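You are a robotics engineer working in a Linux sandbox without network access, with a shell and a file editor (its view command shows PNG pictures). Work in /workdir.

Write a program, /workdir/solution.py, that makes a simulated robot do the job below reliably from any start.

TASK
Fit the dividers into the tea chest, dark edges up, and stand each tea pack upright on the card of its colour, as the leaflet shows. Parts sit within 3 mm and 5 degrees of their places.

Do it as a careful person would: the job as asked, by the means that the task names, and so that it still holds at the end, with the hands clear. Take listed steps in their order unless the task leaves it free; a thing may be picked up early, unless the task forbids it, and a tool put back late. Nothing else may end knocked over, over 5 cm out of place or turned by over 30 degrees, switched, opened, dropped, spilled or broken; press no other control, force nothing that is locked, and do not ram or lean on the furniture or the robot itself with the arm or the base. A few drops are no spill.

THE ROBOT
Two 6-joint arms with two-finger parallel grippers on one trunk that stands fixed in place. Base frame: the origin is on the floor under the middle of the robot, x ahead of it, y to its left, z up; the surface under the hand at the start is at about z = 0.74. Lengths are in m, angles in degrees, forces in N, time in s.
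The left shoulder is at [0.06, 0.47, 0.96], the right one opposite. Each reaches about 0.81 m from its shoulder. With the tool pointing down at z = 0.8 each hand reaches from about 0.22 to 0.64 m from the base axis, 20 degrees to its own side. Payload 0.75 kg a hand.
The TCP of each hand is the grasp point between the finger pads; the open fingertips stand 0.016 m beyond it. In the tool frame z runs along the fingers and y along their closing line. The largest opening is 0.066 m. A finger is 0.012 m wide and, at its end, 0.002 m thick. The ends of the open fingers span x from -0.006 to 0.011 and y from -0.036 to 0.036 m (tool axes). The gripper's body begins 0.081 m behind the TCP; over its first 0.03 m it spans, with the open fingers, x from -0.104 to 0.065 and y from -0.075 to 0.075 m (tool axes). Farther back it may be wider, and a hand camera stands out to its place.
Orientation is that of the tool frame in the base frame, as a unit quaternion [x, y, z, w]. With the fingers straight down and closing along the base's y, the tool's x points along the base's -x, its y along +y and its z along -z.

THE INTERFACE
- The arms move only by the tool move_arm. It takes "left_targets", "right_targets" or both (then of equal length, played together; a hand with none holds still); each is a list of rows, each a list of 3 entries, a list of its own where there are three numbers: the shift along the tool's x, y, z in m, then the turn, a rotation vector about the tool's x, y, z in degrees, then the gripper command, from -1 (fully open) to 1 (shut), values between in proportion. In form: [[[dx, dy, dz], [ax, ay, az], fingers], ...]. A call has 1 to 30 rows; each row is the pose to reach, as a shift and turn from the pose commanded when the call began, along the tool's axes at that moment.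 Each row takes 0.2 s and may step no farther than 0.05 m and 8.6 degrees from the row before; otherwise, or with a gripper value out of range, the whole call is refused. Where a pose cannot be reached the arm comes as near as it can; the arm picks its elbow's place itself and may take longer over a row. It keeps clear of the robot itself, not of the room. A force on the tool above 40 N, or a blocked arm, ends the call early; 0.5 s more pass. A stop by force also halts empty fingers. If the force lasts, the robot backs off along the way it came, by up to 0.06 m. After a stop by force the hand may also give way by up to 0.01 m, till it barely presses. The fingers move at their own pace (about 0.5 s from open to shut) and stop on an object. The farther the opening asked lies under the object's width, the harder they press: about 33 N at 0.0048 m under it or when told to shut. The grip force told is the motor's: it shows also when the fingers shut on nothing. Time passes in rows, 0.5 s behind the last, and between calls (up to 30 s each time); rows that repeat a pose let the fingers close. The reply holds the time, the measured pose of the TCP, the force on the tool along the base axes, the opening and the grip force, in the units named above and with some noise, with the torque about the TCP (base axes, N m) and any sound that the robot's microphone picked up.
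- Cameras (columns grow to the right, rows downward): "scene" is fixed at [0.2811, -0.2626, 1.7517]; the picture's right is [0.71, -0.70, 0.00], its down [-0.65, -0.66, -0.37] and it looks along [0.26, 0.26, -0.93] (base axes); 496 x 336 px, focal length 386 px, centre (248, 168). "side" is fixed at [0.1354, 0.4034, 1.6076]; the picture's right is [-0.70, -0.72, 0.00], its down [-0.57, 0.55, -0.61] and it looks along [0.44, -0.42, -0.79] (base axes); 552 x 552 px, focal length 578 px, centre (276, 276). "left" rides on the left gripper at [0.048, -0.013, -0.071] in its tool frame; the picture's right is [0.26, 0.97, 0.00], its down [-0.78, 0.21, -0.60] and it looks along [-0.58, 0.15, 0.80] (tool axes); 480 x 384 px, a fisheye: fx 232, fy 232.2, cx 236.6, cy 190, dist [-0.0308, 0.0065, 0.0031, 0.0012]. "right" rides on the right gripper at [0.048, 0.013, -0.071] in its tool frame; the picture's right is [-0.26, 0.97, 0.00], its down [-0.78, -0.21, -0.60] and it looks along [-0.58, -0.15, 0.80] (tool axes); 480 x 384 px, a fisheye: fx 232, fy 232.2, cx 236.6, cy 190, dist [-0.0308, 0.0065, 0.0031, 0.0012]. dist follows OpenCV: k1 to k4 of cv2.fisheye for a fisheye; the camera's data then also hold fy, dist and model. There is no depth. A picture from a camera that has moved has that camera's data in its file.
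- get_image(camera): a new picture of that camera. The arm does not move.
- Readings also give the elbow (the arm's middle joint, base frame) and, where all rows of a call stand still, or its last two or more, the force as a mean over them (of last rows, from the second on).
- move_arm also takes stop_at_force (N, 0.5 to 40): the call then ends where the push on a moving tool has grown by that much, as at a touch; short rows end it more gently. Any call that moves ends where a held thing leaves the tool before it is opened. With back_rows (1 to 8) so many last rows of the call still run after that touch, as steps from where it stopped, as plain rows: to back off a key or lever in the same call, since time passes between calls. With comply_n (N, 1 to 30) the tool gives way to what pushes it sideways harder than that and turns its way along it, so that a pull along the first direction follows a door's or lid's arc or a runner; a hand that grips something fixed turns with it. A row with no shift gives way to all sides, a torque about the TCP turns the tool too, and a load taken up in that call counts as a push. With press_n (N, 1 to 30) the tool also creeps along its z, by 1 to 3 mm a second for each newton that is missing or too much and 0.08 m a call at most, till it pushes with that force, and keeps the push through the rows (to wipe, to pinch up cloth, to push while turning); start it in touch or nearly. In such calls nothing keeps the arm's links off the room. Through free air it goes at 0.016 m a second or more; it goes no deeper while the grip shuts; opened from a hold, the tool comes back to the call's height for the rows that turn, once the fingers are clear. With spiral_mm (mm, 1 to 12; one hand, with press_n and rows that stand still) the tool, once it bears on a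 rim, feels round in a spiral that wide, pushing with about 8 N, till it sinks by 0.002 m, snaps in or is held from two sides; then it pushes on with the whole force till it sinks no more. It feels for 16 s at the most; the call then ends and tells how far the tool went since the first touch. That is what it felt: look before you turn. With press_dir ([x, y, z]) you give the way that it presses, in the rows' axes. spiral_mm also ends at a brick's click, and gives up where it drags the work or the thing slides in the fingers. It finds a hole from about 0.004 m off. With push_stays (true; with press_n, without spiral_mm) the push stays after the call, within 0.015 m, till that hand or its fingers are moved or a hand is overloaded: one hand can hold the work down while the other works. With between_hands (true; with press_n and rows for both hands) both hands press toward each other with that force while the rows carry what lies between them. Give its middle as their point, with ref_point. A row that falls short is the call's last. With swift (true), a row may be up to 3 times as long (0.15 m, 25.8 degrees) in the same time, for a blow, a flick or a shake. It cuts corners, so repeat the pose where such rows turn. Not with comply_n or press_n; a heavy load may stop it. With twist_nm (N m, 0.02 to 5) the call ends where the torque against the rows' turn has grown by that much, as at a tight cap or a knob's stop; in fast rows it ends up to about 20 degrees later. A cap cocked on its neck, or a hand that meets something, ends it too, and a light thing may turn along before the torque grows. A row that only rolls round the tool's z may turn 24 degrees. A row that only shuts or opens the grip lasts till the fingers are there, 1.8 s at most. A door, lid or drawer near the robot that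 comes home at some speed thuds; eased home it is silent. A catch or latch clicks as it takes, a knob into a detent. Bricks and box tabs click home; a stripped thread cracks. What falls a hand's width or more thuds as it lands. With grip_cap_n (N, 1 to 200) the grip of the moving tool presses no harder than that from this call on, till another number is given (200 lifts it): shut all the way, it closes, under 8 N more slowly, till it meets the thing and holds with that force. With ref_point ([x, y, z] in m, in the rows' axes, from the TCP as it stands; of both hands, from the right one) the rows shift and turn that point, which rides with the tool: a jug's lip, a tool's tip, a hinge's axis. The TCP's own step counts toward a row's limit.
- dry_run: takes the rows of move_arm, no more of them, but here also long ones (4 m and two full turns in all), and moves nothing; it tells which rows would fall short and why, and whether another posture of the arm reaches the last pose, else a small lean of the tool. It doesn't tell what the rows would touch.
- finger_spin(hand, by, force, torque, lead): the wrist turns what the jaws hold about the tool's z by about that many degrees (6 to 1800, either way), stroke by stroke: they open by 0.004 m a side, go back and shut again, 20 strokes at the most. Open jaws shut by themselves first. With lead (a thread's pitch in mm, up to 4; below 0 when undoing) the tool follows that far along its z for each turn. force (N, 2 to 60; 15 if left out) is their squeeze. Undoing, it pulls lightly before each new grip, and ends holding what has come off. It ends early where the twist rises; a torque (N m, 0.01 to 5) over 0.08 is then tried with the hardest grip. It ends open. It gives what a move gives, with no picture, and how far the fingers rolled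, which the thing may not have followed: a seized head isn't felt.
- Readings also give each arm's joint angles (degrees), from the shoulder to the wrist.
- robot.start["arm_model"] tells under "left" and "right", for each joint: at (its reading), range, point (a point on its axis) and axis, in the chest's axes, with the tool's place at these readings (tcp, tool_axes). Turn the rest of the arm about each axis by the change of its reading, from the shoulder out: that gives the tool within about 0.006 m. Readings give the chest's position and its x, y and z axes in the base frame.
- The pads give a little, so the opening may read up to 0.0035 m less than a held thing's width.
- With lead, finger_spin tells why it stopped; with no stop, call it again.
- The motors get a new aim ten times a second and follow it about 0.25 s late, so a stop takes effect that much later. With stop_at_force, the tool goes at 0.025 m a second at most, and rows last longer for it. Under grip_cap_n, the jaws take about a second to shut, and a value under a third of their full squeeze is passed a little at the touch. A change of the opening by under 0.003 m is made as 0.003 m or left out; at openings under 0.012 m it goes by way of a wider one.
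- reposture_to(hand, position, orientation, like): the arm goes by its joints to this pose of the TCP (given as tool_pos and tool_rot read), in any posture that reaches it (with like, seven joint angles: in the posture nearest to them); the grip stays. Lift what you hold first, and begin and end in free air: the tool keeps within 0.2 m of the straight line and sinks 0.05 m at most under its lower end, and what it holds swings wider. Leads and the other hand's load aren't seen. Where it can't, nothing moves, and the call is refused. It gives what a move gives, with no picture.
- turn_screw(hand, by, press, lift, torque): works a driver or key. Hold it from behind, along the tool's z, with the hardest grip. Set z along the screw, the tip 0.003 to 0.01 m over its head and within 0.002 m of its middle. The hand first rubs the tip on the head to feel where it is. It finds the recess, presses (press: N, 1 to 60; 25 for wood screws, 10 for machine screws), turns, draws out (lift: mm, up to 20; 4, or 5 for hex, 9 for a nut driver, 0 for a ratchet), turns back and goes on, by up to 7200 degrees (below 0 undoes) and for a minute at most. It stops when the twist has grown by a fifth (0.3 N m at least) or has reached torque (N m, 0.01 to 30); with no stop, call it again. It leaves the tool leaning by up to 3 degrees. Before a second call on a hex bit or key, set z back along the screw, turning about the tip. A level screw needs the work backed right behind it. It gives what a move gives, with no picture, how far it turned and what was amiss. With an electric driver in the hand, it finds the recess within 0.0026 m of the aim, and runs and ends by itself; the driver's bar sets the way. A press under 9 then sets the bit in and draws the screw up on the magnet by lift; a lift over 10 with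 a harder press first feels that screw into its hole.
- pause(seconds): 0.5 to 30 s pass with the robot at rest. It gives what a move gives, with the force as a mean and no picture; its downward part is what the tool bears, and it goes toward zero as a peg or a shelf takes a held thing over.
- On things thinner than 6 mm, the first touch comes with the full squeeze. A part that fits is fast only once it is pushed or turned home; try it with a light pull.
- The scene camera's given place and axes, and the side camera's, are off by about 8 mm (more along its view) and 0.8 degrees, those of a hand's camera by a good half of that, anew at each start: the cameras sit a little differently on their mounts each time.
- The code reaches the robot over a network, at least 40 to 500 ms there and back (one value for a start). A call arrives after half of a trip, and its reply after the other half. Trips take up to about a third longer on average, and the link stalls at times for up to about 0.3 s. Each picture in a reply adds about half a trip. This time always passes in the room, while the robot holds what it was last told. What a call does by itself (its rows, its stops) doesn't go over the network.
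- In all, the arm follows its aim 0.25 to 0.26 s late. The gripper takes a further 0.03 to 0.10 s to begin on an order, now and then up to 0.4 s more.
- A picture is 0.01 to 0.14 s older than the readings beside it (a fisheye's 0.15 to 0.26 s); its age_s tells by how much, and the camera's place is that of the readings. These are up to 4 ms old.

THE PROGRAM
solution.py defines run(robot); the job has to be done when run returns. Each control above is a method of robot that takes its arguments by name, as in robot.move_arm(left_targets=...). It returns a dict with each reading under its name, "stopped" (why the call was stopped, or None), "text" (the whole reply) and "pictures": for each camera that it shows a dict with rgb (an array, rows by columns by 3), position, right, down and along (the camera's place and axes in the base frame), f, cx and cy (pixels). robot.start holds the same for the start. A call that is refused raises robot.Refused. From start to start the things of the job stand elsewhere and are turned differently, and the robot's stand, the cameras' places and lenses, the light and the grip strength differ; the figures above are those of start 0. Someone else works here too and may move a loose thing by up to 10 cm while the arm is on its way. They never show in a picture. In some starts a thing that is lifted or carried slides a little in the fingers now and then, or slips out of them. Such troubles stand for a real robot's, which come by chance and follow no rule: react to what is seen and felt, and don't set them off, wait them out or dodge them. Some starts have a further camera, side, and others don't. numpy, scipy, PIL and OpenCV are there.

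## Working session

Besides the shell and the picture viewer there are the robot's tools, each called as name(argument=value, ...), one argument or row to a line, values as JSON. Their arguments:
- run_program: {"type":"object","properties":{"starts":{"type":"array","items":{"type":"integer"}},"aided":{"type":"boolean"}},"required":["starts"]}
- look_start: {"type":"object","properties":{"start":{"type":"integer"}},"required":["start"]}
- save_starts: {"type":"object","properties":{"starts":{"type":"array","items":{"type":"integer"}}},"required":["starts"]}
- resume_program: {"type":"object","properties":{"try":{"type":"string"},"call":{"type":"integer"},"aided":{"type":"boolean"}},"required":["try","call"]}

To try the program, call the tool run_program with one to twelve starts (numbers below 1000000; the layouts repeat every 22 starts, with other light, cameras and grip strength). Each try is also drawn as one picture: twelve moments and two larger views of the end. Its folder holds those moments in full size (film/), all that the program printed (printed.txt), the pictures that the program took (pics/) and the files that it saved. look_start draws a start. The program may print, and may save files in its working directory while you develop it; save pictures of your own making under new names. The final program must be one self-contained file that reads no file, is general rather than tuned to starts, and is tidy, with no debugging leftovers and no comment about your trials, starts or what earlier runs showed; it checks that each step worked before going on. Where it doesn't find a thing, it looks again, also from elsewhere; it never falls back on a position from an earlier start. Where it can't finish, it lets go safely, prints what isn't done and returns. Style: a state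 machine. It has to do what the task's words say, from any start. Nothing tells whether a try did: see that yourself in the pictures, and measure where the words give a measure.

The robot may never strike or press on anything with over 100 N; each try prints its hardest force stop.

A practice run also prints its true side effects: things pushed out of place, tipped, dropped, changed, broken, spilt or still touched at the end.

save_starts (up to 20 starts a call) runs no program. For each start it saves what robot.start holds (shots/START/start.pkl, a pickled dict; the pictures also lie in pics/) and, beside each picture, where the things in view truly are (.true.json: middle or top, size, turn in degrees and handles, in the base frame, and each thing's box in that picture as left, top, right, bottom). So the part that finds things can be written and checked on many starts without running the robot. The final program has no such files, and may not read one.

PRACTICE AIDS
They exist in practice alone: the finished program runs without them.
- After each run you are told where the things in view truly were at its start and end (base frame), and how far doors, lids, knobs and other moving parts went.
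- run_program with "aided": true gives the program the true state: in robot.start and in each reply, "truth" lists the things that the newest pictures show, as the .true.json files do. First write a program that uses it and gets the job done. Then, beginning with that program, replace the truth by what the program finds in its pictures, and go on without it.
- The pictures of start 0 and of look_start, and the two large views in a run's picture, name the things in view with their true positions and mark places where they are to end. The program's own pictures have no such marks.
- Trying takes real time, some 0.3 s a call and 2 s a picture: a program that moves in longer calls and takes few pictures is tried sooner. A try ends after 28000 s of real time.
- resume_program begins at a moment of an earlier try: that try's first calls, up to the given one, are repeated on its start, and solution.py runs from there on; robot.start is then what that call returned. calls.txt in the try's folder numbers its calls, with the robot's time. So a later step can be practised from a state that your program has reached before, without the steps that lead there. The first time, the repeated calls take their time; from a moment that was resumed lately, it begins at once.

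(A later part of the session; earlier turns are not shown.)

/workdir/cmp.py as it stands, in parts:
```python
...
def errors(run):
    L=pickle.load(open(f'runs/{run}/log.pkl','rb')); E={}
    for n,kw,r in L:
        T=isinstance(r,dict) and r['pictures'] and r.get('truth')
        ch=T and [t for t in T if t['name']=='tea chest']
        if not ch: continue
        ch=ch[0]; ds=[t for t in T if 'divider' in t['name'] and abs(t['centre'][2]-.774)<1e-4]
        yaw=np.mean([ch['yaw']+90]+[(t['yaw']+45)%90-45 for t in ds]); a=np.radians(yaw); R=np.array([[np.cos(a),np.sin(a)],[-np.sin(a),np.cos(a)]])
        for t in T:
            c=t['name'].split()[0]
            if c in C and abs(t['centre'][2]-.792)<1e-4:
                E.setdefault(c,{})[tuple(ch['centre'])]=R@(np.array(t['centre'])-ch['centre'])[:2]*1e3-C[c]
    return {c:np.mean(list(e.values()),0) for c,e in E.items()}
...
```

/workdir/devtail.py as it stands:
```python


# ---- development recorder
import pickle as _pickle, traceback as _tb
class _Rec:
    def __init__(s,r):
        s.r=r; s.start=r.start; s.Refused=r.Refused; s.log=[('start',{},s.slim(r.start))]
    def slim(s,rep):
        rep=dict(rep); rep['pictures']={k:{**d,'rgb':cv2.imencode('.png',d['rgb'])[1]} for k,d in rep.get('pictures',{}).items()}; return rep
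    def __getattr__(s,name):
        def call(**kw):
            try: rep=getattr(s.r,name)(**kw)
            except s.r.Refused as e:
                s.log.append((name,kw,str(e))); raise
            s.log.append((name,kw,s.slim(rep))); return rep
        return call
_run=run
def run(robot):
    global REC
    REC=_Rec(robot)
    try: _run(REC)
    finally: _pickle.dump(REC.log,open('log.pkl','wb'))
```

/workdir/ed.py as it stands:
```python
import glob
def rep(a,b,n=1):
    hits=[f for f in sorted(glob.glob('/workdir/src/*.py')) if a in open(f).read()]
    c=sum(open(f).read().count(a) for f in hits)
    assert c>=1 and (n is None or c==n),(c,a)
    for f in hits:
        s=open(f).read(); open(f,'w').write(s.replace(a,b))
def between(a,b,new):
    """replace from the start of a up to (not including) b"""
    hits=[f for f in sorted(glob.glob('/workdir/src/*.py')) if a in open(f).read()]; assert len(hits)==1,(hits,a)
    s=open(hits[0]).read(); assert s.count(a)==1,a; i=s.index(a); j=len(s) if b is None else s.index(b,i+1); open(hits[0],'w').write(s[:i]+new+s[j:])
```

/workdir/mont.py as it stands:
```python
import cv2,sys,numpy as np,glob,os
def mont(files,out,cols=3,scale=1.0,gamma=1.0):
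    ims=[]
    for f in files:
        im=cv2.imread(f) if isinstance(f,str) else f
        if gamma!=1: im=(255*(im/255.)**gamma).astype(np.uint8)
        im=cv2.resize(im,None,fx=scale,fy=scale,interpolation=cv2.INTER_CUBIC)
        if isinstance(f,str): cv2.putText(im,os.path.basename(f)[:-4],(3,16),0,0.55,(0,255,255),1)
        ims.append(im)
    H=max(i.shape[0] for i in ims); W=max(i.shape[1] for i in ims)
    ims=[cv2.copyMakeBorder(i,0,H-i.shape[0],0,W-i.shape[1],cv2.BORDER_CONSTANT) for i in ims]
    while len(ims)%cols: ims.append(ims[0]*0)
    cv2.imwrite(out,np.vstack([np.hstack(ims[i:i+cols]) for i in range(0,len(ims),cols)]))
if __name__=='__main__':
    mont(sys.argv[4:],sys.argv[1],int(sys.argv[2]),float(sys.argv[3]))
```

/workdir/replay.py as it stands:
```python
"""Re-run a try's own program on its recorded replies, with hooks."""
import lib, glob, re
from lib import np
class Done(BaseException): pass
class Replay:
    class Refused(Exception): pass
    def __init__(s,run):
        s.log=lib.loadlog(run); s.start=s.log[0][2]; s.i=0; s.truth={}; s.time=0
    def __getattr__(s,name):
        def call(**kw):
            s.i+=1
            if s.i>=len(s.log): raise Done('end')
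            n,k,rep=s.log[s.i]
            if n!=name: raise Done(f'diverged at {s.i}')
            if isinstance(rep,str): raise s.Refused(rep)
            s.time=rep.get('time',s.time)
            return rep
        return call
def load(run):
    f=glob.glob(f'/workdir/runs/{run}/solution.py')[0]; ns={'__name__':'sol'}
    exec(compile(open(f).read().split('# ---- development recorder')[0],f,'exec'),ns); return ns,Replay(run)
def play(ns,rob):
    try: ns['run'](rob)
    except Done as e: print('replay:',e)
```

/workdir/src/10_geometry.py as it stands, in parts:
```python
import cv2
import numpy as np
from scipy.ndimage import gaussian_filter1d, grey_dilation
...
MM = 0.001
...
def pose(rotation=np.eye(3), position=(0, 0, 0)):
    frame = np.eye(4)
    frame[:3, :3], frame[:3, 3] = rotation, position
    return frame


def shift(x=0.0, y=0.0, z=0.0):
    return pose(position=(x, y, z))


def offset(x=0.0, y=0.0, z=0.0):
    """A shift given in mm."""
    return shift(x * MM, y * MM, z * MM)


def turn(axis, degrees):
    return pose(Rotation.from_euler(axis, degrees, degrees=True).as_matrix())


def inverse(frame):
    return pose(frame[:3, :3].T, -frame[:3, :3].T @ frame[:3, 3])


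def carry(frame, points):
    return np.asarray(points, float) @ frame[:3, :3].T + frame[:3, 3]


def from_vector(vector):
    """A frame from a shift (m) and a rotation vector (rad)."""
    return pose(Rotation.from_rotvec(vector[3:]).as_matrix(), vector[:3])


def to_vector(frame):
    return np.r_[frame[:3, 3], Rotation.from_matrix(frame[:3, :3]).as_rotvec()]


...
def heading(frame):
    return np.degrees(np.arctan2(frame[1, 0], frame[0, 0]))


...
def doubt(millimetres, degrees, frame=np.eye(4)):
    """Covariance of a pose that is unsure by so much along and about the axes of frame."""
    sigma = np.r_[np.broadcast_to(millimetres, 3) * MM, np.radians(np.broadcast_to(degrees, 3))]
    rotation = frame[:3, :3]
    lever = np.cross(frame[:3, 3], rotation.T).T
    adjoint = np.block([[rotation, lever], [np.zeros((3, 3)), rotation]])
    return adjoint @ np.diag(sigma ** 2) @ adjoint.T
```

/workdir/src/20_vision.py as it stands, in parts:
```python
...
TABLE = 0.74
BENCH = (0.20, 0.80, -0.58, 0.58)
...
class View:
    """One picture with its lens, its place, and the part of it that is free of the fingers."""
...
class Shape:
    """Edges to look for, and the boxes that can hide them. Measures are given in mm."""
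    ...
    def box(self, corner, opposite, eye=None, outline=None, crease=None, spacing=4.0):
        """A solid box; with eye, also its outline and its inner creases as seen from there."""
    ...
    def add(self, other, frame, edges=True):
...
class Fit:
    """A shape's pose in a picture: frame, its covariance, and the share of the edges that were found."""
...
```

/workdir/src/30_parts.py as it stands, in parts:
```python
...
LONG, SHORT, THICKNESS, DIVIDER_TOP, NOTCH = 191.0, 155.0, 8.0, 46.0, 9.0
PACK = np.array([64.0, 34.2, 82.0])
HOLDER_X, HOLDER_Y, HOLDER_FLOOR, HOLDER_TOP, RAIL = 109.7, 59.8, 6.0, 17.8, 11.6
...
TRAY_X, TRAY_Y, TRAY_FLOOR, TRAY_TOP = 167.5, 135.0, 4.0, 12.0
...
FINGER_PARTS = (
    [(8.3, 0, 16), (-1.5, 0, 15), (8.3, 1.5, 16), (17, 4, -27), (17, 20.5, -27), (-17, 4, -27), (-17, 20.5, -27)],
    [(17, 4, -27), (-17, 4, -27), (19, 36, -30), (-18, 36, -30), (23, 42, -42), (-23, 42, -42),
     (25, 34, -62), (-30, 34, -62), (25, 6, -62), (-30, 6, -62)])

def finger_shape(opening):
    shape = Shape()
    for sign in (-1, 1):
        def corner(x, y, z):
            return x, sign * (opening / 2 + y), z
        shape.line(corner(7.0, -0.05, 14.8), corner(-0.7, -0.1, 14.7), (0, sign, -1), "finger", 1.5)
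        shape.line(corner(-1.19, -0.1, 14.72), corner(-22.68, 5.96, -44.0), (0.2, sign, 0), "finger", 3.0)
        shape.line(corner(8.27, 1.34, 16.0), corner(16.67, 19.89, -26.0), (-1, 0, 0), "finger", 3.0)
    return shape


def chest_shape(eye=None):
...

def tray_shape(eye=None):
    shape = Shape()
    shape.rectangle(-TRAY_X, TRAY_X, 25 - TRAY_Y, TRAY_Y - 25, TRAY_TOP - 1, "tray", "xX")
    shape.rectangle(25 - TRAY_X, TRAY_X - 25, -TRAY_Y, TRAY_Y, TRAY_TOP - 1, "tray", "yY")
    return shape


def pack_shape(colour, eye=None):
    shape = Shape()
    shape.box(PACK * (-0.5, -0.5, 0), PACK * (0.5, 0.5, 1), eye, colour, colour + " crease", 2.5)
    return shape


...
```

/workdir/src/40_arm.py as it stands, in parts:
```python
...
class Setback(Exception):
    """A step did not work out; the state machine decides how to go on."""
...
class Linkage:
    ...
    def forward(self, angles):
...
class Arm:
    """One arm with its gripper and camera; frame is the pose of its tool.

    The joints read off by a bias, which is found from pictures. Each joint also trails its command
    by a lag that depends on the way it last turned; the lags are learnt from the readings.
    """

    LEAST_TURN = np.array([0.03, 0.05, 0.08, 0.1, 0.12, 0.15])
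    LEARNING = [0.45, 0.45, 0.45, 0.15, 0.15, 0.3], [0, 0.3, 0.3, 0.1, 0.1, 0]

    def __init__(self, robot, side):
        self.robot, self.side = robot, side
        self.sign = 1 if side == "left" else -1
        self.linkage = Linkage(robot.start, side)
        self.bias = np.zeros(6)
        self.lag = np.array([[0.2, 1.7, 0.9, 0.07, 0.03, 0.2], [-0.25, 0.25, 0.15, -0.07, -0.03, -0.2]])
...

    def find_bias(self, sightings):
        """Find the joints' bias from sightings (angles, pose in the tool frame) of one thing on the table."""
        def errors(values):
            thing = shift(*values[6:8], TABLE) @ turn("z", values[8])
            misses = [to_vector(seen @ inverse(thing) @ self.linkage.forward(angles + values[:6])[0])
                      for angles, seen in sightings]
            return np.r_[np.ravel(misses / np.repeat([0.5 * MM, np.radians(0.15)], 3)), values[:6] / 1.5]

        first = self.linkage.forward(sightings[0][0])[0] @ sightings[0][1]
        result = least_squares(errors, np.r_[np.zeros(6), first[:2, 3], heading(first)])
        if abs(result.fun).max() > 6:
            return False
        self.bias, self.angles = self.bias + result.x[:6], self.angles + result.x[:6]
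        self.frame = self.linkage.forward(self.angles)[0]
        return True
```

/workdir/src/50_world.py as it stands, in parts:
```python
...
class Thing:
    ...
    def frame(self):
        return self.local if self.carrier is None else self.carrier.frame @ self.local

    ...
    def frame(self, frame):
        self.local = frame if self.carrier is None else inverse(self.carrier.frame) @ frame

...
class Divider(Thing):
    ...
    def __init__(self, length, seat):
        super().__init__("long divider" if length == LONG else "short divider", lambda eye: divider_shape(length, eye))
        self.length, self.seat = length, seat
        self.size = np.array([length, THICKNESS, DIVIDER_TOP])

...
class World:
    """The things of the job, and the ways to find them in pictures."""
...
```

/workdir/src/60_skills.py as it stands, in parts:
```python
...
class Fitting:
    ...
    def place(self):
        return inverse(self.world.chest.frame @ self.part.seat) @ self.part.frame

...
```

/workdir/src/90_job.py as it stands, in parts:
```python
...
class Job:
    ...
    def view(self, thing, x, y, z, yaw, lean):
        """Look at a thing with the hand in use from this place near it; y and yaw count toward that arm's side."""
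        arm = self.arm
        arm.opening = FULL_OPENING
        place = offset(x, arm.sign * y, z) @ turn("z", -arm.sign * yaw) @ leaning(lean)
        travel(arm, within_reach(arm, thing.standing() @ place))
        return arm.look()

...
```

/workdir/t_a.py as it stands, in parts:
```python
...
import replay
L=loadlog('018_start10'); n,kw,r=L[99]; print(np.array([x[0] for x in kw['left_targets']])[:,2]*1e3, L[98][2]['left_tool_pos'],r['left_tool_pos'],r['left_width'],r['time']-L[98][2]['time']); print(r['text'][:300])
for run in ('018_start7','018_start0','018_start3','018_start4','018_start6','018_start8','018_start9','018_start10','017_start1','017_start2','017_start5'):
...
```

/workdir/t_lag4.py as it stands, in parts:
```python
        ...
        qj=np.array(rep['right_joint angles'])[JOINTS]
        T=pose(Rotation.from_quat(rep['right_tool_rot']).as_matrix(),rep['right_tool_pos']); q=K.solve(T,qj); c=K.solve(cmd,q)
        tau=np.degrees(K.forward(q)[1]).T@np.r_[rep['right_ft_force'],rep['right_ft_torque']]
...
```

```bash
cd /workdir && cat > t_k1.py <<'E'
from lib import *
import replay,cmp
for run in sys.argv[1:]:
    ns,rob=replay.load(run); ns['print']=lambda *a:None; out=[]; E=cmp.errors(run); f0=ns['World'].locate_seated
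    def ls(w,view,part):
        if 'pack' in part.name:
            v=View.__new__(View); v.__dict__.update(view.__dict__)
            out.append(dict(run=run,i=rob.i,view=v,chest=w.chest.frame,colour=part.colour,seat=part.seat,others=[(p.colour,p.local) for p in w.packs if p.carrier is w.chest and p is not part],true=E[part.colour]))
        f0(w,view,part)
    ns['World'].locate_seated=ls; replay.play(ns,rob); pickle.dump(out,open(f'/tmp/k_{run}.pkl','wb'))
E
export OMP_NUM_THREADS=1 OPENBLAS_NUM_THREADS=1; python3 t_k1.py 018_start{0,3,4} 017_start{0,1} & python3 t_k1.py 018_start{6,8,9} 017_start{2,5}; wait
cat > t_k2.py <<'E'
import lib,glob,copy
from lib import *
D=sum((pickle.load(open(f,'rb')) for f in sorted(glob.glob('/tmp/k_*.pkl'))),[]); W=World(); DV=Shape()
for d in W.dividers: DV.add(d.solid,d.seat,False)
def test(name,lens=(0,0,0,0),cp=((1,1,.6),(.15,.15,.4)),pp=((2,2,.6),(.3,.3,2)),pack=(64,34.2,82),toponly=False,it=1):
    lib.PACK=np.array(pack,float); R=[]
    for d in D:
        v=copy.copy(d['view']); v.focal=v.focal*(1+lens[0]/100); v.centre=v.centre+lens[2:]; v.distortion=[v.distortion[0]+lens[1]/76,*v.distortion[1:]]
        v.place=v.place@from_vector(np.r_[0,0,0,lens[3]/232,-lens[2]/232,0])
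        oth=Shape().add(DV,np.eye(4))
        for c,F in d['others']: oth.add(pack_shape(c),F)
        F=d['chest']
        for k in range(it): F=Fit(v,lambda e:chest_shape(e).add(oth,np.eye(4)).add(pack_shape('red'),d['seat']),F,doubt(*cp,offset(z=57))).frame
        oth.add(chest_shape(),np.eye(4),False)
        def ol(e):
            s=pack_shape(d['colour'],e)
            if toponly:
                k=s.points[:,2]>.0815; s.points,s.along,s.inward,s.kinds=s.points[k],s.along[k],s.inward[k],s.kinds[k]
            return s.add(oth,inverse(d['seat']))
        f=Fit(v,ol,F@d['seat'],doubt(*pp)); e=carry(inverse(F@d['seat'])@f.frame,(0,0,.082))*1e3-(0,0,82)
        R.append([*(e[:2]-d['true']),e[2],f.quality])
    R=np.array(R); runs=np.array([d['run'] for d in D]); M=np.array([R[runs==r].mean(0) for r in sorted(set(runs))])
    print(name,'mean',R.mean(0),'sd',R.std(0)[:3],'between runs',M.std(0)[:2],'max',abs(R-R.mean(0)).max(0)[:2],flush=True); return R
if __name__=='__main__':
  if sys.argv[1]=='a':
    test('base'); test('lens',lens=(.4,-.12,.6,1.3)); test('loose chest',cp=(2,.6)); test('loose chest+lens',cp=(2,.6),lens=(.4,-.12,.6,1.3))
  else:
    test('tight z',pp=((2,2,.05),(.03,.03,2))); test('size',pack=(64.5,34.5,82)); test('top',toponly=True); test('loose z',pp=((2,2,2),(.03,.03,2)))
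E
python3 t_k2.py a > /tmp/o1 & python3 t_k2.py b; wait; cat /tmp/o1
```

```text
tight z mean [-0.45  0.16  0.01  0.79] sd [0.54 0.4  0.01] between runs [0.34 0.24] max [1.57 1.12]
size mean [-0.24  0.14 -0.14  0.81] sd [0.55 0.4  0.33] between runs [0.34 0.23] max [1.44 1.16]
top mean [-0.7   0.18  0.57  0.78] sd [0.56 0.4  0.35] between runs [0.34 0.23] max [1.52 1.11]
loose z mean [-0.71  0.23  0.75  0.8 ] sd [0.61 0.41 0.54] between runs [0.36 0.23] max [1.68 1.17]
base mean [-0.62  0.2   0.46  0.81] sd [0.56 0.4  0.33] between runs [0.35 0.23] max [1.58 1.15]
lens mean [-0.12  0.18  0.29  0.81] sd [0.6  0.43 0.38] between runs [0.37 0.23] max [1.64 1.01]
loose chest mean [-0.6   0.22  0.53  0.81] sd [0.57 0.43 0.32] between runs [0.34 0.23] max [1.47 1.14]
loose chest+lens mean [-0.42  0.31  0.56  0.81] sd [0.71 0.48 0.36] between runs [0.35 0.23] max [3.34 1.67]
```

```bash
cd /workdir && cat > moved.py <<'E'
"""moved.py RUN...: things whose true place changed while far from both hands"""
import sys,pickle,numpy as np
for run in sys.argv[1:]:
    L=pickle.load(open(f'runs/{run}/log.pkl','rb')); last={}; path=[]
    for i,(n,kw,r) in enumerate(L):
        if not isinstance(r,dict): continue
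        if 'left_tool_pos' in r: path+=[(i,*r['left_tool_pos']),(i,*r['right_tool_pos'])]
        for t in (r['pictures'] and r.get('truth')) or []:
            if t['name']=='short divider': continue
            if t['name'] in last:
                j,c=last[t['name']]; d=np.linalg.norm(np.subtract(c,t['centre']))
                near=min([np.linalg.norm(np.subtract(p[1:],c)) for p in path if p[0]>=j-1])
                if d>.003 and near>max(t['size'])/2+.03 and abs(c[2]-.792)>1e-4 and abs(c[2]-.774)>1e-4 and not('divider' in t['name'] and any(p[3]<.77 for p in path if p[0]>=j-1)): print(run,t['name'],j,i,c,t['centre'],'%.2f'%near)
            last[t['name']]=i,t['centre']
E
python3 moved.py $(ls runs | grep -E "^01[78]")
```

```text
(no output)
```

```bash
cd /workdir && cp -r src src_v1 && python3 - <<'E'
from ed import *
rep("PACK = np.array([64.0, 34.2, 82.0])","PACK = np.array([64.5, 34.5, 82.0])")
rep("import cv2\n","from collections import Counter\nfrom itertools import product\n\nimport cv2\n")
rep('''def tray_shape(eye=None):
    shape = Shape()
''','''def tray_shape(eye=None):
    shape = Shape()
    shape.box((-TRAY_X, -TRAY_Y, 0), (TRAY_X, TRAY_Y, TRAY_FLOOR))
    for sign in (-1, 1):
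        shape.box((sign * TRAY_X, -TRAY_Y, 0), (sign * (TRAY_X - 4), TRAY_Y, TRAY_TOP - 1))
        shape.box((-TRAY_X, sign * TRAY_Y, 0), (TRAY_X, sign * (TRAY_Y - 4), TRAY_TOP - 1))
''')
rep('''def finger_shape(opening):''','''def hand_points(opening):
    """Points on the outside of the fingers and of the gripper's body, in the tool frame."""
    finger = [(x, y, 16 - up) for up in range(0, 43, 6)
              for x in (8.3 + 0.2 * up, 3.5, -1.2 - 0.37 * up) for y in (0, 1.4 + 0.44 * up)] + FINGER_PARTS[1]
    finger = np.add(finger, (0, opening / 2, 0))
    body = list(product(np.linspace(-104, 65, 7), np.linspace(-75, 75, 7), [-81]))
    return np.vstack([finger, finger * (1, -1, 1), body, *product((35, 65), (-30, 0, 30), [-64])]) * MM


def finger_shape(opening):''')
between("    def find_bias(self, sightings):",None,'''    def correct(self, bias):
        self.bias, self.angles = self.bias + bias, self.angles + bias
        self.frame = self.linkage.forward(self.angles)[0]


def find_biases(arms, sightings):
    """Correct the arms by sightings (arm, angles, pose in the tool frame) of one thing; returns the thing's pose."""
    def thing(values):
        return shift(*values[12:14], TABLE) @ turn("z", values[14])

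    def errors(values):
        biases = dict(zip(arms, values[:12].reshape(2, 6)))
        misses = [to_vector(seen @ inverse(thing(values)) @ arm.linkage.forward(angles + biases[arm])[0])
                  for arm, angles, seen in sightings]
        return np.r_[np.ravel(misses / np.repeat([0.7 * MM, np.radians(0.15)], 3)), values[:12] / np.tile(Arm.BIAS, 2)]

    result = least_squares(errors, np.r_[np.zeros(12), np.mean(BENCH[:2]), 0, 0])
    if abs(result.fun).max() > 10:
        raise Setback("the views of the chest do not agree")
    for arm, bias in zip(arms, result.x[:12].reshape(2, 6)):
        arm.correct(bias)
    return thing(result.x)
''')
rep("    LEAST_TURN =","    BIAS = 0.4, 0.4, 0.5, 2.5, 2.5, 2.5\n    LEAST_TURN =")
E
cat > t_a.py <<'E'
from lib import *
import replay,lib
for run in ('018_start7','018_start0','018_start3','018_start4','018_start6','018_start8','018_start9','018_start10','017_start1','017_start2','017_start5'):
    ns,rob=replay.load(run); S=[]; A=[Arm(rob,'right'),Arm(rob,'left')]
    fb=ns['Arm'].find_bias
    def fb2(arm,s):
        S.extend((A[arm.side=='left'],*x) for x in s); r=fb(arm,s)
        if len(S)==8: raise replay.Done('')
        return r
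    ns['Arm'].find_bias=fb2; ns['print']=lambda *a:0; replay.play(ns,rob)
    pickle.dump([(a.side,*x) for a,*x in S],open(f'/tmp/s_{run}.pkl','wb'))
    def l2(*a,**k):
        r=least_squares(*a,**k); print(run,'max %.1f rms %.1f'%(abs(r.fun).max(),r.fun.std()),r.x[:12].round(1),end=' '); return r
    lib.least_squares=l2; F=find_biases(A,S); t=[t for t in rob.log[10][2]['truth'] if t['name']=='tea chest'][0]
    print(((F[:2,3]-t['centre'][:2])*1e3).round(1),'%.1f'%(heading(F)-t['yaw']-90))
E
python3 t_a.py | grep -v replay
```

```text
018_start7 max 4.2 rms 1.2 [-0.4  0.   0.1  2.4 -2.4 -0.9  1.2  0.3  0.1 -4.2 -1.5 -1.9] [5.8 4.9] -0.1
018_start0 max 3.5 rms 1.1 [ 1.3  0.3  0.3 -2.7 -2.3  0.3 -0.7  0.1  0.5  0.6 -0.  -0.7] [1.5 2.1] 0.8
018_start3 max 4.0 rms 1.3 [ 1.3  0.2  0.2 -3.8  0.1  1.1  1.   0.4  0.1 -2.8  0.1  1.7] [-3.7 -1.8] -0.1
018_start4 max 3.6 rms 1.2 [-1.  -0.2  0.6  3.  -1.  -0.1 -0.1 -0.2  0.8 -0.5 -0.9  0.8] [1.2 1.4] 0.5
018_start6 max 4.1 rms 1.2 [ 0.2 -0.1  0.6  0.3 -0.9 -4.6 -0.4 -0.1  0.2 -0.2  1.7 -3. ] [-2.6  2.4] 0.3
018_start8 max 4.4 rms 1.2 [ 0.5  0.2 -0.1 -2.2  1.5  3.3  1.8  0.3  0.2 -3.6 -1.2 -1.4] [-2.8 -2.3] -0.4
018_start9 max 3.6 rms 1.0 [-1.4 -0.1  0.2  3.6  1.1  2.2  0.8 -0.1  0.8 -1.9 -1.1 -1.1] [-2.   0.1] -0.2
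018_start10 max 3.9 rms 1.1 [ 0.7  0.4 -0.  -2.6  0.   0.8  1.   0.2  0.3 -1.7 -2.1  2.9] [ 1.3 -3.6] -0.6
017_start1 max 3.8 rms 1.2 [-0.1  0.2  0.3 -1.1 -0.2 -0.3  1.1  0.2  0.5 -1.8 -3.1 -0.7] [ 2.8 -3.5] -0.6
017_start2 max 3.6 rms 1.4 [-1.1 -0.   0.5  0.6  1.8  1.6  1.4 -0.   0.5 -1.4 -2.6 -0.1] [-2.5 -6.2] -1.3
017_start5 max 3.2 rms 1.3 [-1.3 -0.3  0.9  3.6 -1.6 -3.8 -0.3 -0.2  0.9 -0.5 -0.4 -2.7] [1.4 2.2] 0.1
```

```bash
cd /workdir && ls && wc -l src/* && cat build.sh && cat src/00* src/10* src/20*
```

```text
an1.pkl
an1.py
an2.py
base_dev.py
build.sh
bundle.py
chestfit.pkl
cmp.py
collect.py
devtail.py
ed.py
ex.py
exp1.py
exp2.py
exp3.py
fing0.pkl
fing1.pkl
fitchest.py
fitfinger.py
fsets.py
kin.py
kinfit.pkl
lib.py
mont.py
moved.py
off.pkl
pics
reach.py
replay.py
runs
shots
show.py
solution.py
src
src_v1
start0
t_a.py
t_b1.py
t_b2.py
t_c2.py
t_c3.py
t_c4.py
t_c5.py
t_c6.py
t_c7.py
t_cal.py
t_collect.py
t_dims.py
t_dims2.py
t_dims3.py
t_dims4.py
t_joint.py
t_k1.py
t_k2.py
t_kin.py
t_lag.py
t_lag2.py
t_lag3.py
t_lag4.py
t_lay.py
t_off.py
t_off2.py
t_p2.py
t_packs.py
t_r1.py
t_r2.py
t_scene.py
tr.sh
trace.py
trall.sh
truth.py
v
views.pkl
vis.py
   84 src/10_geometry.py
  303 src/20_vision.py
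  151 src/30_parts.py
  203 src/40_arm.py
  168 src/50_world.py
  189 src/60_skills.py
  166 src/90_job.py
 1264 total
#!/bin/bash
# build.sh final | build.sh dev [mainfile]
cd /workdir
if [ "$1" = final ]; then cat src/[1-9]*.py > solution.py; else cat src/[1-8]*.py ${2:-src/9*.py} devtail.py > solution.py; fi
python3 -c "import ast;ast.parse(open('solution.py').read())" && wc -l solution.py
from collections import Counter
from itertools import product

import cv2
import numpy as np
from scipy.ndimage import gaussian_filter1d, grey_dilation
from scipy.optimize import least_squares, linear_sum_assignment
from scipy.spatial.transform import Rotation

MM = 0.001


# ---------------------------------------------------------------- geometry

def pose(rotation=np.eye(3), position=(0, 0, 0)):
    frame = np.eye(4)
    frame[:3, :3], frame[:3, 3] = rotation, position
    return frame


def shift(x=0.0, y=0.0, z=0.0):
    return pose(position=(x, y, z))


def offset(x=0.0, y=0.0, z=0.0):
    """A shift given in mm."""
    return shift(x * MM, y * MM, z * MM)


def turn(axis, degrees):
    return pose(Rotation.from_euler(axis, degrees, degrees=True).as_matrix())


def inverse(frame):
    return pose(frame[:3, :3].T, -frame[:3, :3].T @ frame[:3, 3])


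def carry(frame, points):
    return np.asarray(points, float) @ frame[:3, :3].T + frame[:3, 3]


def from_vector(vector):
    """A frame from a shift (m) and a rotation vector (rad)."""
    return pose(Rotation.from_rotvec(vector[3:]).as_matrix(), vector[:3])


def to_vector(frame):
    return np.r_[frame[:3, 3], Rotation.from_matrix(frame[:3, :3]).as_rotvec()]


def orthonormal(columns):
    left, _, right = np.linalg.svd(np.array(columns, float).T)
    return left @ right


def unit(vectors):
    return vectors / (np.linalg.norm(vectors, axis=-1, keepdims=True) + 1e-12)


def heading(frame):
    return np.degrees(np.arctan2(frame[1, 0], frame[0, 0]))


def wrapped(degrees, period=360.0):
    return (degrees + period / 2) % period - period / 2


def gap(first, second):
    """Distance (m) and angle (degrees) between two frames."""
    vector = to_vector(inverse(first) @ second)
    return np.linalg.norm(vector[:3]), np.degrees(np.linalg.norm(vector[3:]))


def blend(first, second, share):
    return first @ from_vector(share * to_vector(inverse(first) @ second))


def doubt(millimetres, degrees, frame=np.eye(4)):
    """Covariance of a pose that is unsure by so much along and about the axes of frame."""
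    sigma = np.r_[np.broadcast_to(millimetres, 3) * MM, np.radians(np.broadcast_to(degrees, 3))]
    rotation = frame[:3, :3]
    lever = np.cross(frame[:3, 3], rotation.T).T
    adjoint = np.block([[rotation, lever], [np.zeros((3, 3)), rotation]])
    return adjoint @ np.diag(sigma ** 2) @ adjoint.T


# ---------------------------------------------------------------- pictures

TABLE = 0.74
BENCH = (0.20, 0.80, -0.58, 0.58)
HUES = {"red": (0, 9), "orange": (24, 8), "yellow": (50, 11), "green": (125, 35),
        "blue": (218, 22), "purple": (283, 25)}


def ramp(value, low, high):
    return np.clip((value - low) / (high - low), 0.0, 1.0)


def likeness(rgb, colour):
    """How much white-balanced pixels look like the named colour, from 0 to 1."""
    hsv = cv2.cvtColor(np.ascontiguousarray(rgb, np.float32), cv2.COLOR_RGB2HSV)
    hue, saturation, value = hsv[..., 0], hsv[..., 1], hsv[..., 2]
    if colour == "white":
        return ramp(saturation, 0.28, 0.18) * ramp(value, 170, 225)
    if colour == "black":
        return ramp(saturation * value, 24, 12) * ramp(value, 125, 95)
    if colour == "table":
        return ramp(saturation, 0.2, 0.12) * ramp(value, 60, 100)
    if colour == "wood":
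        return ramp(abs(hue - 36), 11, 7) * ramp(saturation, 0.28, 0.37) * ramp(value, 30, 60)
    if colour == "brown":
        return ramp(abs(wrapped(hue - 20)), 28, 20) * ramp(saturation, 0.1, 0.2)
    if colour == "cool":
        return ramp(abs(hue - 200), 115, 100) * ramp(saturation, 0.25, 0.4) * ramp(value, 40, 70)
    middle, spread = HUES[colour]
    least = {"red": 0.4, "orange": 0.4, "yellow": 0.22 - 0.17 * ramp(value, 240, 252)}.get(colour, 0.22)
    return (ramp(abs(wrapped(hue - middle)), 1.5 * spread, 0.8 * spread)
            * ramp(saturation, least, least + 0.12) * ramp(saturation * value, 15, 35))


class View:
    """One picture with its lens, its place, and the part of it that is free of the fingers."""

    def __init__(self, picture, place=None, balance=None):
        self.rgb = cv2.GaussianBlur(picture["rgb"].astype(np.float32), (0, 0), 0.6)
        self.focal = np.array([picture["f"], picture.get("fy", picture["f"])])
        self.centre = np.array([picture["cx"], picture["cy"]])
        self.distortion = picture.get("dist")
        self.place = self.told_place(picture) if place is None else place
        self.free = np.zeros(self.rgb.shape[:2], np.uint8)
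        self.free[2:-2, 2:-2] = 1
        if self.distortion is not None:
            rows, columns = np.indices(self.free.shape)
            self.free[np.hypot(columns - self.centre[0], rows - self.centre[1]) > 234] = 0
        self.balance = self.table_balance() if balance is None else balance
        self.rgb *= 1 + (self.balance - 1) * ramp(self.rgb[..., 1:2], 254, 235)

    @staticmethod
    def told_place(picture):
        return pose(orthonormal([picture["right"], picture["down"], picture["along"]]), picture["position"])

    def pixels(self, points, frame=np.eye(4)):
        """Where points, given in frame, lie in the picture."""
        seen = carry(inverse(self.place) @ frame, points)
        if self.distortion is None:
            return seen[..., :2] / seen[..., 2:] * self.focal + self.centre
        radius = np.hypot(seen[..., :1], seen[..., 1:2]) + 1e-12
        angle = np.minimum(np.arctan2(radius, seen[..., 2:]), 1.7)
        stretch = np.polyval([*self.distortion[::-1], 1.0], angle ** 2)
        return seen[..., :2] * (angle * stretch / radius) * self.focal + self.centre

    @staticmethod
    def sample(image, pixels):
        return cv2.remap(image, pixels.astype(np.float32), None, cv2.INTER_LINEAR)

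    def table_balance(self):
        """Gains that turn the grey table neutral."""
        pixels = self.pixels(grid((0.21, 0.6, -0.5, 0.5), TABLE, 5 * MM))
        colours = self.sample(self.rgb, pixels)[self.sample(self.free, pixels) > 0]
        colours = colours[(colours.min(1) > 90) & (colours.max(1) < 250)]
        if len(colours) < 20:
            return np.ones(3, np.float32)
        tint = np.ptp(colours, axis=1) / colours.max(1)
        colours = colours[tint < np.percentile(tint, 20) + 0.1]
        return np.median(colours.mean(1, keepdims=True) / colours, axis=0)

    def cover(self, corners, frame, margin=3):
        """Rule out the pixels of a convex body."""
        corners = np.asarray(corners, float)
        share = np.linspace(0, 1, 9)[:, None, None, None]
        points = (corners[:, None] * share + corners[None] * (1 - share)).reshape(-1, 3)
        outline = cv2.convexHull(np.round(self.pixels(points, frame)).astype(np.int32))
        cv2.fillConvexPoly(self.free, outline, 0)
        cv2.polylines(self.free, [outline], True, 0, 2 * margin)


def grid(area, height, step):
    x, y = np.meshgrid(np.arange(area[0] + step / 2, area[1], step),
                       np.arange(area[2] + step / 2, area[3], step), indexing="ij")
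    return np.stack([x, y, np.full_like(x, height)], axis=-1)


def around(point, reach):
    return point[0] - reach, point[0] + reach, point[1] - reach, point[1] + reach


def search(view, layers, level, area, headings):
    """Slide a pattern of coloured layers (colour, weight, points) over an area.

    Returns the best pose and its score; a perfect match scores the sum of the positive weights.
    """
    step = 3 * MM
    half = int(max(np.linalg.norm(points[:, :2], axis=1).max() for *_, points in layers) / step) + 2
    wide = np.add(area, np.array([-1, 1, -1, 1]) * half * step)
    maps = []
    for colour, weight, points in layers:
        cells = grid(wide, level + points[0, 2], step)
        pixels = view.pixels(cells)
        seen = view.sample(likeness(view.rgb, colour), pixels)
        seen = cv2.morphologyEx(seen, cv2.MORPH_CLOSE, np.ones((3, 3)))
        maps.append(weight * np.where(view.sample(view.free, pixels) > 0, seen, 0.4).astype(np.float32))
    best = None, -np.inf
    for angle in headings:
        total = 0.0
        for (*_, points), values in zip(layers, maps):
            kernel = np.zeros((2 * half + 1, 2 * half + 1), np.float32)
            spots = np.round(carry(turn("z", angle), points)[:, :2] / step).astype(int) + half
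            np.add.at(kernel, tuple(spots.T), 1.0 / len(spots))
            total = total + cv2.filter2D(values, -1, kernel)[half:-half, half:-half]
        row, column = np.unravel_index(total.argmax(), total.shape)
        if total[row, column] > best[1]:
            best = shift(*cells[row + half, column + half, :2], level) @ turn("z", angle), total[row, column]
    return best


# ---------------------------------------------------------------- fitting outlines

class Shape:
    """Edges to look for, and the boxes that can hide them. Measures are given in mm."""

    def __init__(self):
        self.points, self.along, self.inward = np.zeros((3, 0, 3))
        self.kinds = np.zeros(0, object)
        self.boxes = []

    def line(self, start, end, inward, kind, spacing=4.0):
        start, end = np.array(start, float), np.array(end, float)
        count = max(2, int(np.linalg.norm(end - start) / spacing + 0.123))
        points = start + (end - start) * ((np.arange(count) + 0.7) / (count + 0.4))[:, None]
        self.points = np.vstack([self.points, points * MM])
        self.along = np.vstack([self.along, np.tile(unit(end - start), (count, 1))])
        self.inward = np.vstack([self.inward, np.tile(unit(np.array(inward, float)), (count, 1))])
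        self.kinds = np.append(self.kinds, [kind] * count)

    def rectangle(self, x0, x1, y0, y1, z, kind, sides="xXyY", spacing=4.0):
        lines = {"x": ((x0, y0, z), (x0, y1, z), (x1 - x0, 0, 0)), "X": ((x1, y0, z), (x1, y1, z), (x0 - x1, 0, 0)),
                 "y": ((x0, y0, z), (x1, y0, z), (0, y1 - y0, 0)), "Y": ((x0, y1, z), (x1, y1, z), (0, y0 - y1, 0))}
        for side in sides:
            self.line(*lines[side], kind, spacing)

    def box(self, corner, opposite, eye=None, outline=None, crease=None, spacing=4.0):
        """A solid box; with eye, also its outline and its inner creases as seen from there."""
        low, high = np.minimum(corner, opposite) * 1.0, np.maximum(corner, opposite) * 1.0
        self.boxes.append((np.eye(4), low * MM, high * MM))
        if eye is None:
            return
        for axis in range(3):
            across = [(axis + 1) % 3, (axis + 2) % 3]
            for signs in np.array([(-1, -1), (-1, 1), (1, -1), (1, 1)]):
                start, end, inward = low.copy(), high.copy(), np.zeros(3)
                start[across] = end[across] = np.where(signs > 0, high[across], low[across])
                inward[across] = -signs
                facing = unit(eye / MM - (start + end) / 2)[across] * signs
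                if facing.min() < 0 < facing.max() and outline:
                    self.line(start, end, inward, outline, spacing)
                elif facing.min() > 0.06 and crease:
                    self.line(start, end, inward, crease, spacing)

    def add(self, other, frame, edges=True):
        self.boxes += [(frame @ inner, low, high) for inner, low, high in other.boxes]
        if edges:
            self.points = np.vstack([self.points, carry(frame, other.points)])
            self.along = np.vstack([self.along, other.along @ frame[:3, :3].T])
            self.inward = np.vstack([self.inward, other.inward @ frame[:3, :3].T])
            self.kinds = np.append(self.kinds, other.kinds)
        return self

    def visible(self, eye):
        shown = np.ones(len(self.points), bool)
        for frame, low, high in self.boxes:
            origin = carry(inverse(frame), eye)
            rays = carry(inverse(frame), self.points) - origin + 1e-12
            first, second = (low + 0.1 * MM - origin) / rays, (high - 0.1 * MM - origin) / rays
            enter, leave = np.minimum(first, second).max(1), np.maximum(first, second).min(1)
            shown &= ~((enter < leave) & (enter < 1) & (leave > 0))
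        return shown


def plausible(kind, inner, outer):
    """How well the colours on the two sides of a step suit this kind of edge, from 0 to 1."""
    lighter = np.log((inner.max(-1) + 15) / (outer.max(-1) + 15))
    if kind == "light":
        return ramp(lighter, 0.0, 0.12)
    if kind == "dark":
        return ramp(-lighter, 0.0, 0.12)
    if kind == "finger":
        return ramp(-lighter, 0.1, 0.4) * ramp(inner.max(-1), 130, 90) * ramp(outer.max(-1), 50, 90)
    if kind == "strip":
        return ramp((outer - inner) @ np.array([0.5, 0.5, -0.8]), 2, 10) * (1 - 0.7 * likeness(inner, "wood"))
    if kind == "wood":
        return 0.35 + 0.65 * likeness(inner, "wood")
    if kind == "card":
        return np.maximum(ramp(lighter, 0.0, 0.12), likeness(outer, "brown") - 0.7 * likeness(inner, "brown"))
    if kind == "tray":
        return likeness(inner, "brown") * likeness(outer, "table")
    colour, *crease = kind.split()
    if colour == "white":
        inside, outside = (ramp(np.ptp(rgb, axis=-1) / (rgb.max(-1) + 1), 0.42, 0.3) * ramp(rgb.max(-1), 55, 85)
                           for rgb in (inner, outer))
        return inside * (outside if crease else 0.6 + 0.4 * ramp(lighter, 0.0, 0.12))
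    inside, outside = likeness(inner, colour), likeness(outer, colour)
    return inside * (outside if crease else 1 - 0.5 * outside)


class Steps:
    """The colour steps that lie across a shape's edges in a picture, near where a pose puts them."""

    PITCH = 0.5

    def __init__(self, view, shape, frame, root, least_reach):
        shown = shape.visible(carry(inverse(frame), view.place[:3, 3]))
        shown &= view.sample(view.free, view.pixels(shape.points, frame)[None])[0] > 0
        self.count = int(shown.sum())
        if self.count < 8:
            return
        self.points, self.kinds = shape.points[shown], shape.kinds[shown]
        self.spots = view.pixels(self.points, frame)
        slope = np.stack([view.pixels(self.points + 1e-5 * axis, frame) - self.spots for axis in np.eye(3)], 1) / 1e-5
        tangent = unit(np.einsum("ni,nij->nj", shape.along[shown], slope))
        normal = tangent[:, ::-1] * (-1, 1)
        self.normal = normal * np.sign(np.einsum("ni,nij,nj->n", shape.inward[shown], slope, normal))[:, None]
        push = np.einsum("nij,nj->ni", slope, self.normal)
        self.effect = np.hstack([push, np.cross(self.points, push)]) @ root
        self.spread = np.linalg.norm(self.effect, axis=1)
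        self.reach = int(np.clip(3 * np.percentile(self.spread, 90), 5, 60)) if least_reach is None else least_reach
        offsets = np.arange(-self.reach - 2, self.reach + 2.1, self.PITCH)
        track = self.spots[:, None] + offsets[:, None] * self.normal[:, None]
        colours = sum(view.sample(view.rgb, track + side * tangent[:, None]) for side in (-1, 0, 1)) / 3
        free = view.sample(view.free, track) > 0
        change = np.linalg.norm(colours[:, 4:] - colours[:, :-4] + colours[:, 3:-1] - colours[:, 1:-3], axis=-1)
        before, here, after = change[:, 1:-3], change[:, 2:-2], change[:, 3:-1]
        self.offsets = offsets[4:-4] + self.PITCH * np.clip(
            0.5 * (before - after) / np.minimum(before - 2 * here + after, -1e-6), -0.5, 0.5)
        contrast = here * np.clip(70 / (colours[:, 4:-4].max(-1) + 1), 1, 2)
        self.weights = ramp(contrast, 6, 40) ** 0.5 * ((here > before) & (here >= after) & free[:, 8:] & free[:, :-8])
        for kind in set(self.kinds):
            rows = self.kinds == kind
            self.weights[rows] *= plausible(kind, colours[rows, 7:-1], colours[rows, 1:-7])

    def best_guess(self):
        """The change of pose, in units of its doubt, that explains the most steps."""
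        random = np.random.default_rng(0)
        leaders, scale = np.zeros((1, 6)), 1.2
        for draws in (4000, 2000, 1500, 1000, 1000):
            width = max(0.8, 0.25 * scale * np.median(self.spread)) / self.PITCH
            span = np.arange(-int(2 * width), int(2 * width) + 1)
            table = grey_dilation(self.weights, structure=-(span[None] / (2 * width)) ** 2, mode="constant")
            table[:, [0, -1]] = 0
            guesses = leaders[random.integers(len(leaders), size=draws)] + scale * random.normal(size=(draws, 6))
            guesses = np.vstack([leaders, guesses])
            cells = np.round((guesses @ self.effect.T + self.reach) / self.PITCH).astype(int)
            score = table[np.arange(self.count), np.clip(cells, 0, table.shape[1] - 1)].mean(1)
            leaders = guesses[np.argsort(0.003 * (guesses ** 2).sum(1) - score)[:30]]
            scale *= 0.45
        return leaders[0]

    def nearest(self, width):
        """For each point the offset of the likeliest step close by, and the trust in it."""
        trust = self.weights / (1 + (self.offsets / width) ** 2) ** 2
        choice = np.arange(self.count), trust.argmax(1)
        return self.offsets[choice], trust[choice]


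class Fit:
    """A shape's pose in a picture: frame, its covariance, and the share of the edges that were found."""

    def __init__(self, view, outline, frame, covariance):
        self.frame, self.covariance, self.quality, self.count, self.found = frame, covariance, 0.0, 0, 0
        root = np.linalg.cholesky(covariance + 1e-12 * np.eye(6))
        change = np.zeros(6)
        for share, width in ((1, None), (0.3, None), (1, 3.0), (1, 2.0), (1, 1.5), (1, 1.2), (1, 1.2)):
            if width is None or width > 2:
                shape = outline(carry(inverse(self.frame), view.place[:3, 3]))
            steps = Steps(view, shape, self.frame, share * root, width and 4)
            if steps.count < 8:
                return
            if width is None:
                change = change + share * steps.best_guess()
            else:
                offsets, trust = steps.nearest(width)
                information = steps.effect.T @ (steps.effect * trust[:, None]) + np.eye(6)
                change = change + np.linalg.solve(information, steps.effect.T @ (offsets * trust) - change)
            self.frame = frame @ from_vector(root @ change)
        self.covariance = root @ np.linalg.inv(information) @ root.T
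        self.count, self.found = steps.count, (trust > 0.2).sum()
        self.quality = self.found / np.hypot(self.count, 50)
        self.steps = stepscat: 'src/00*': No such file or directory
```

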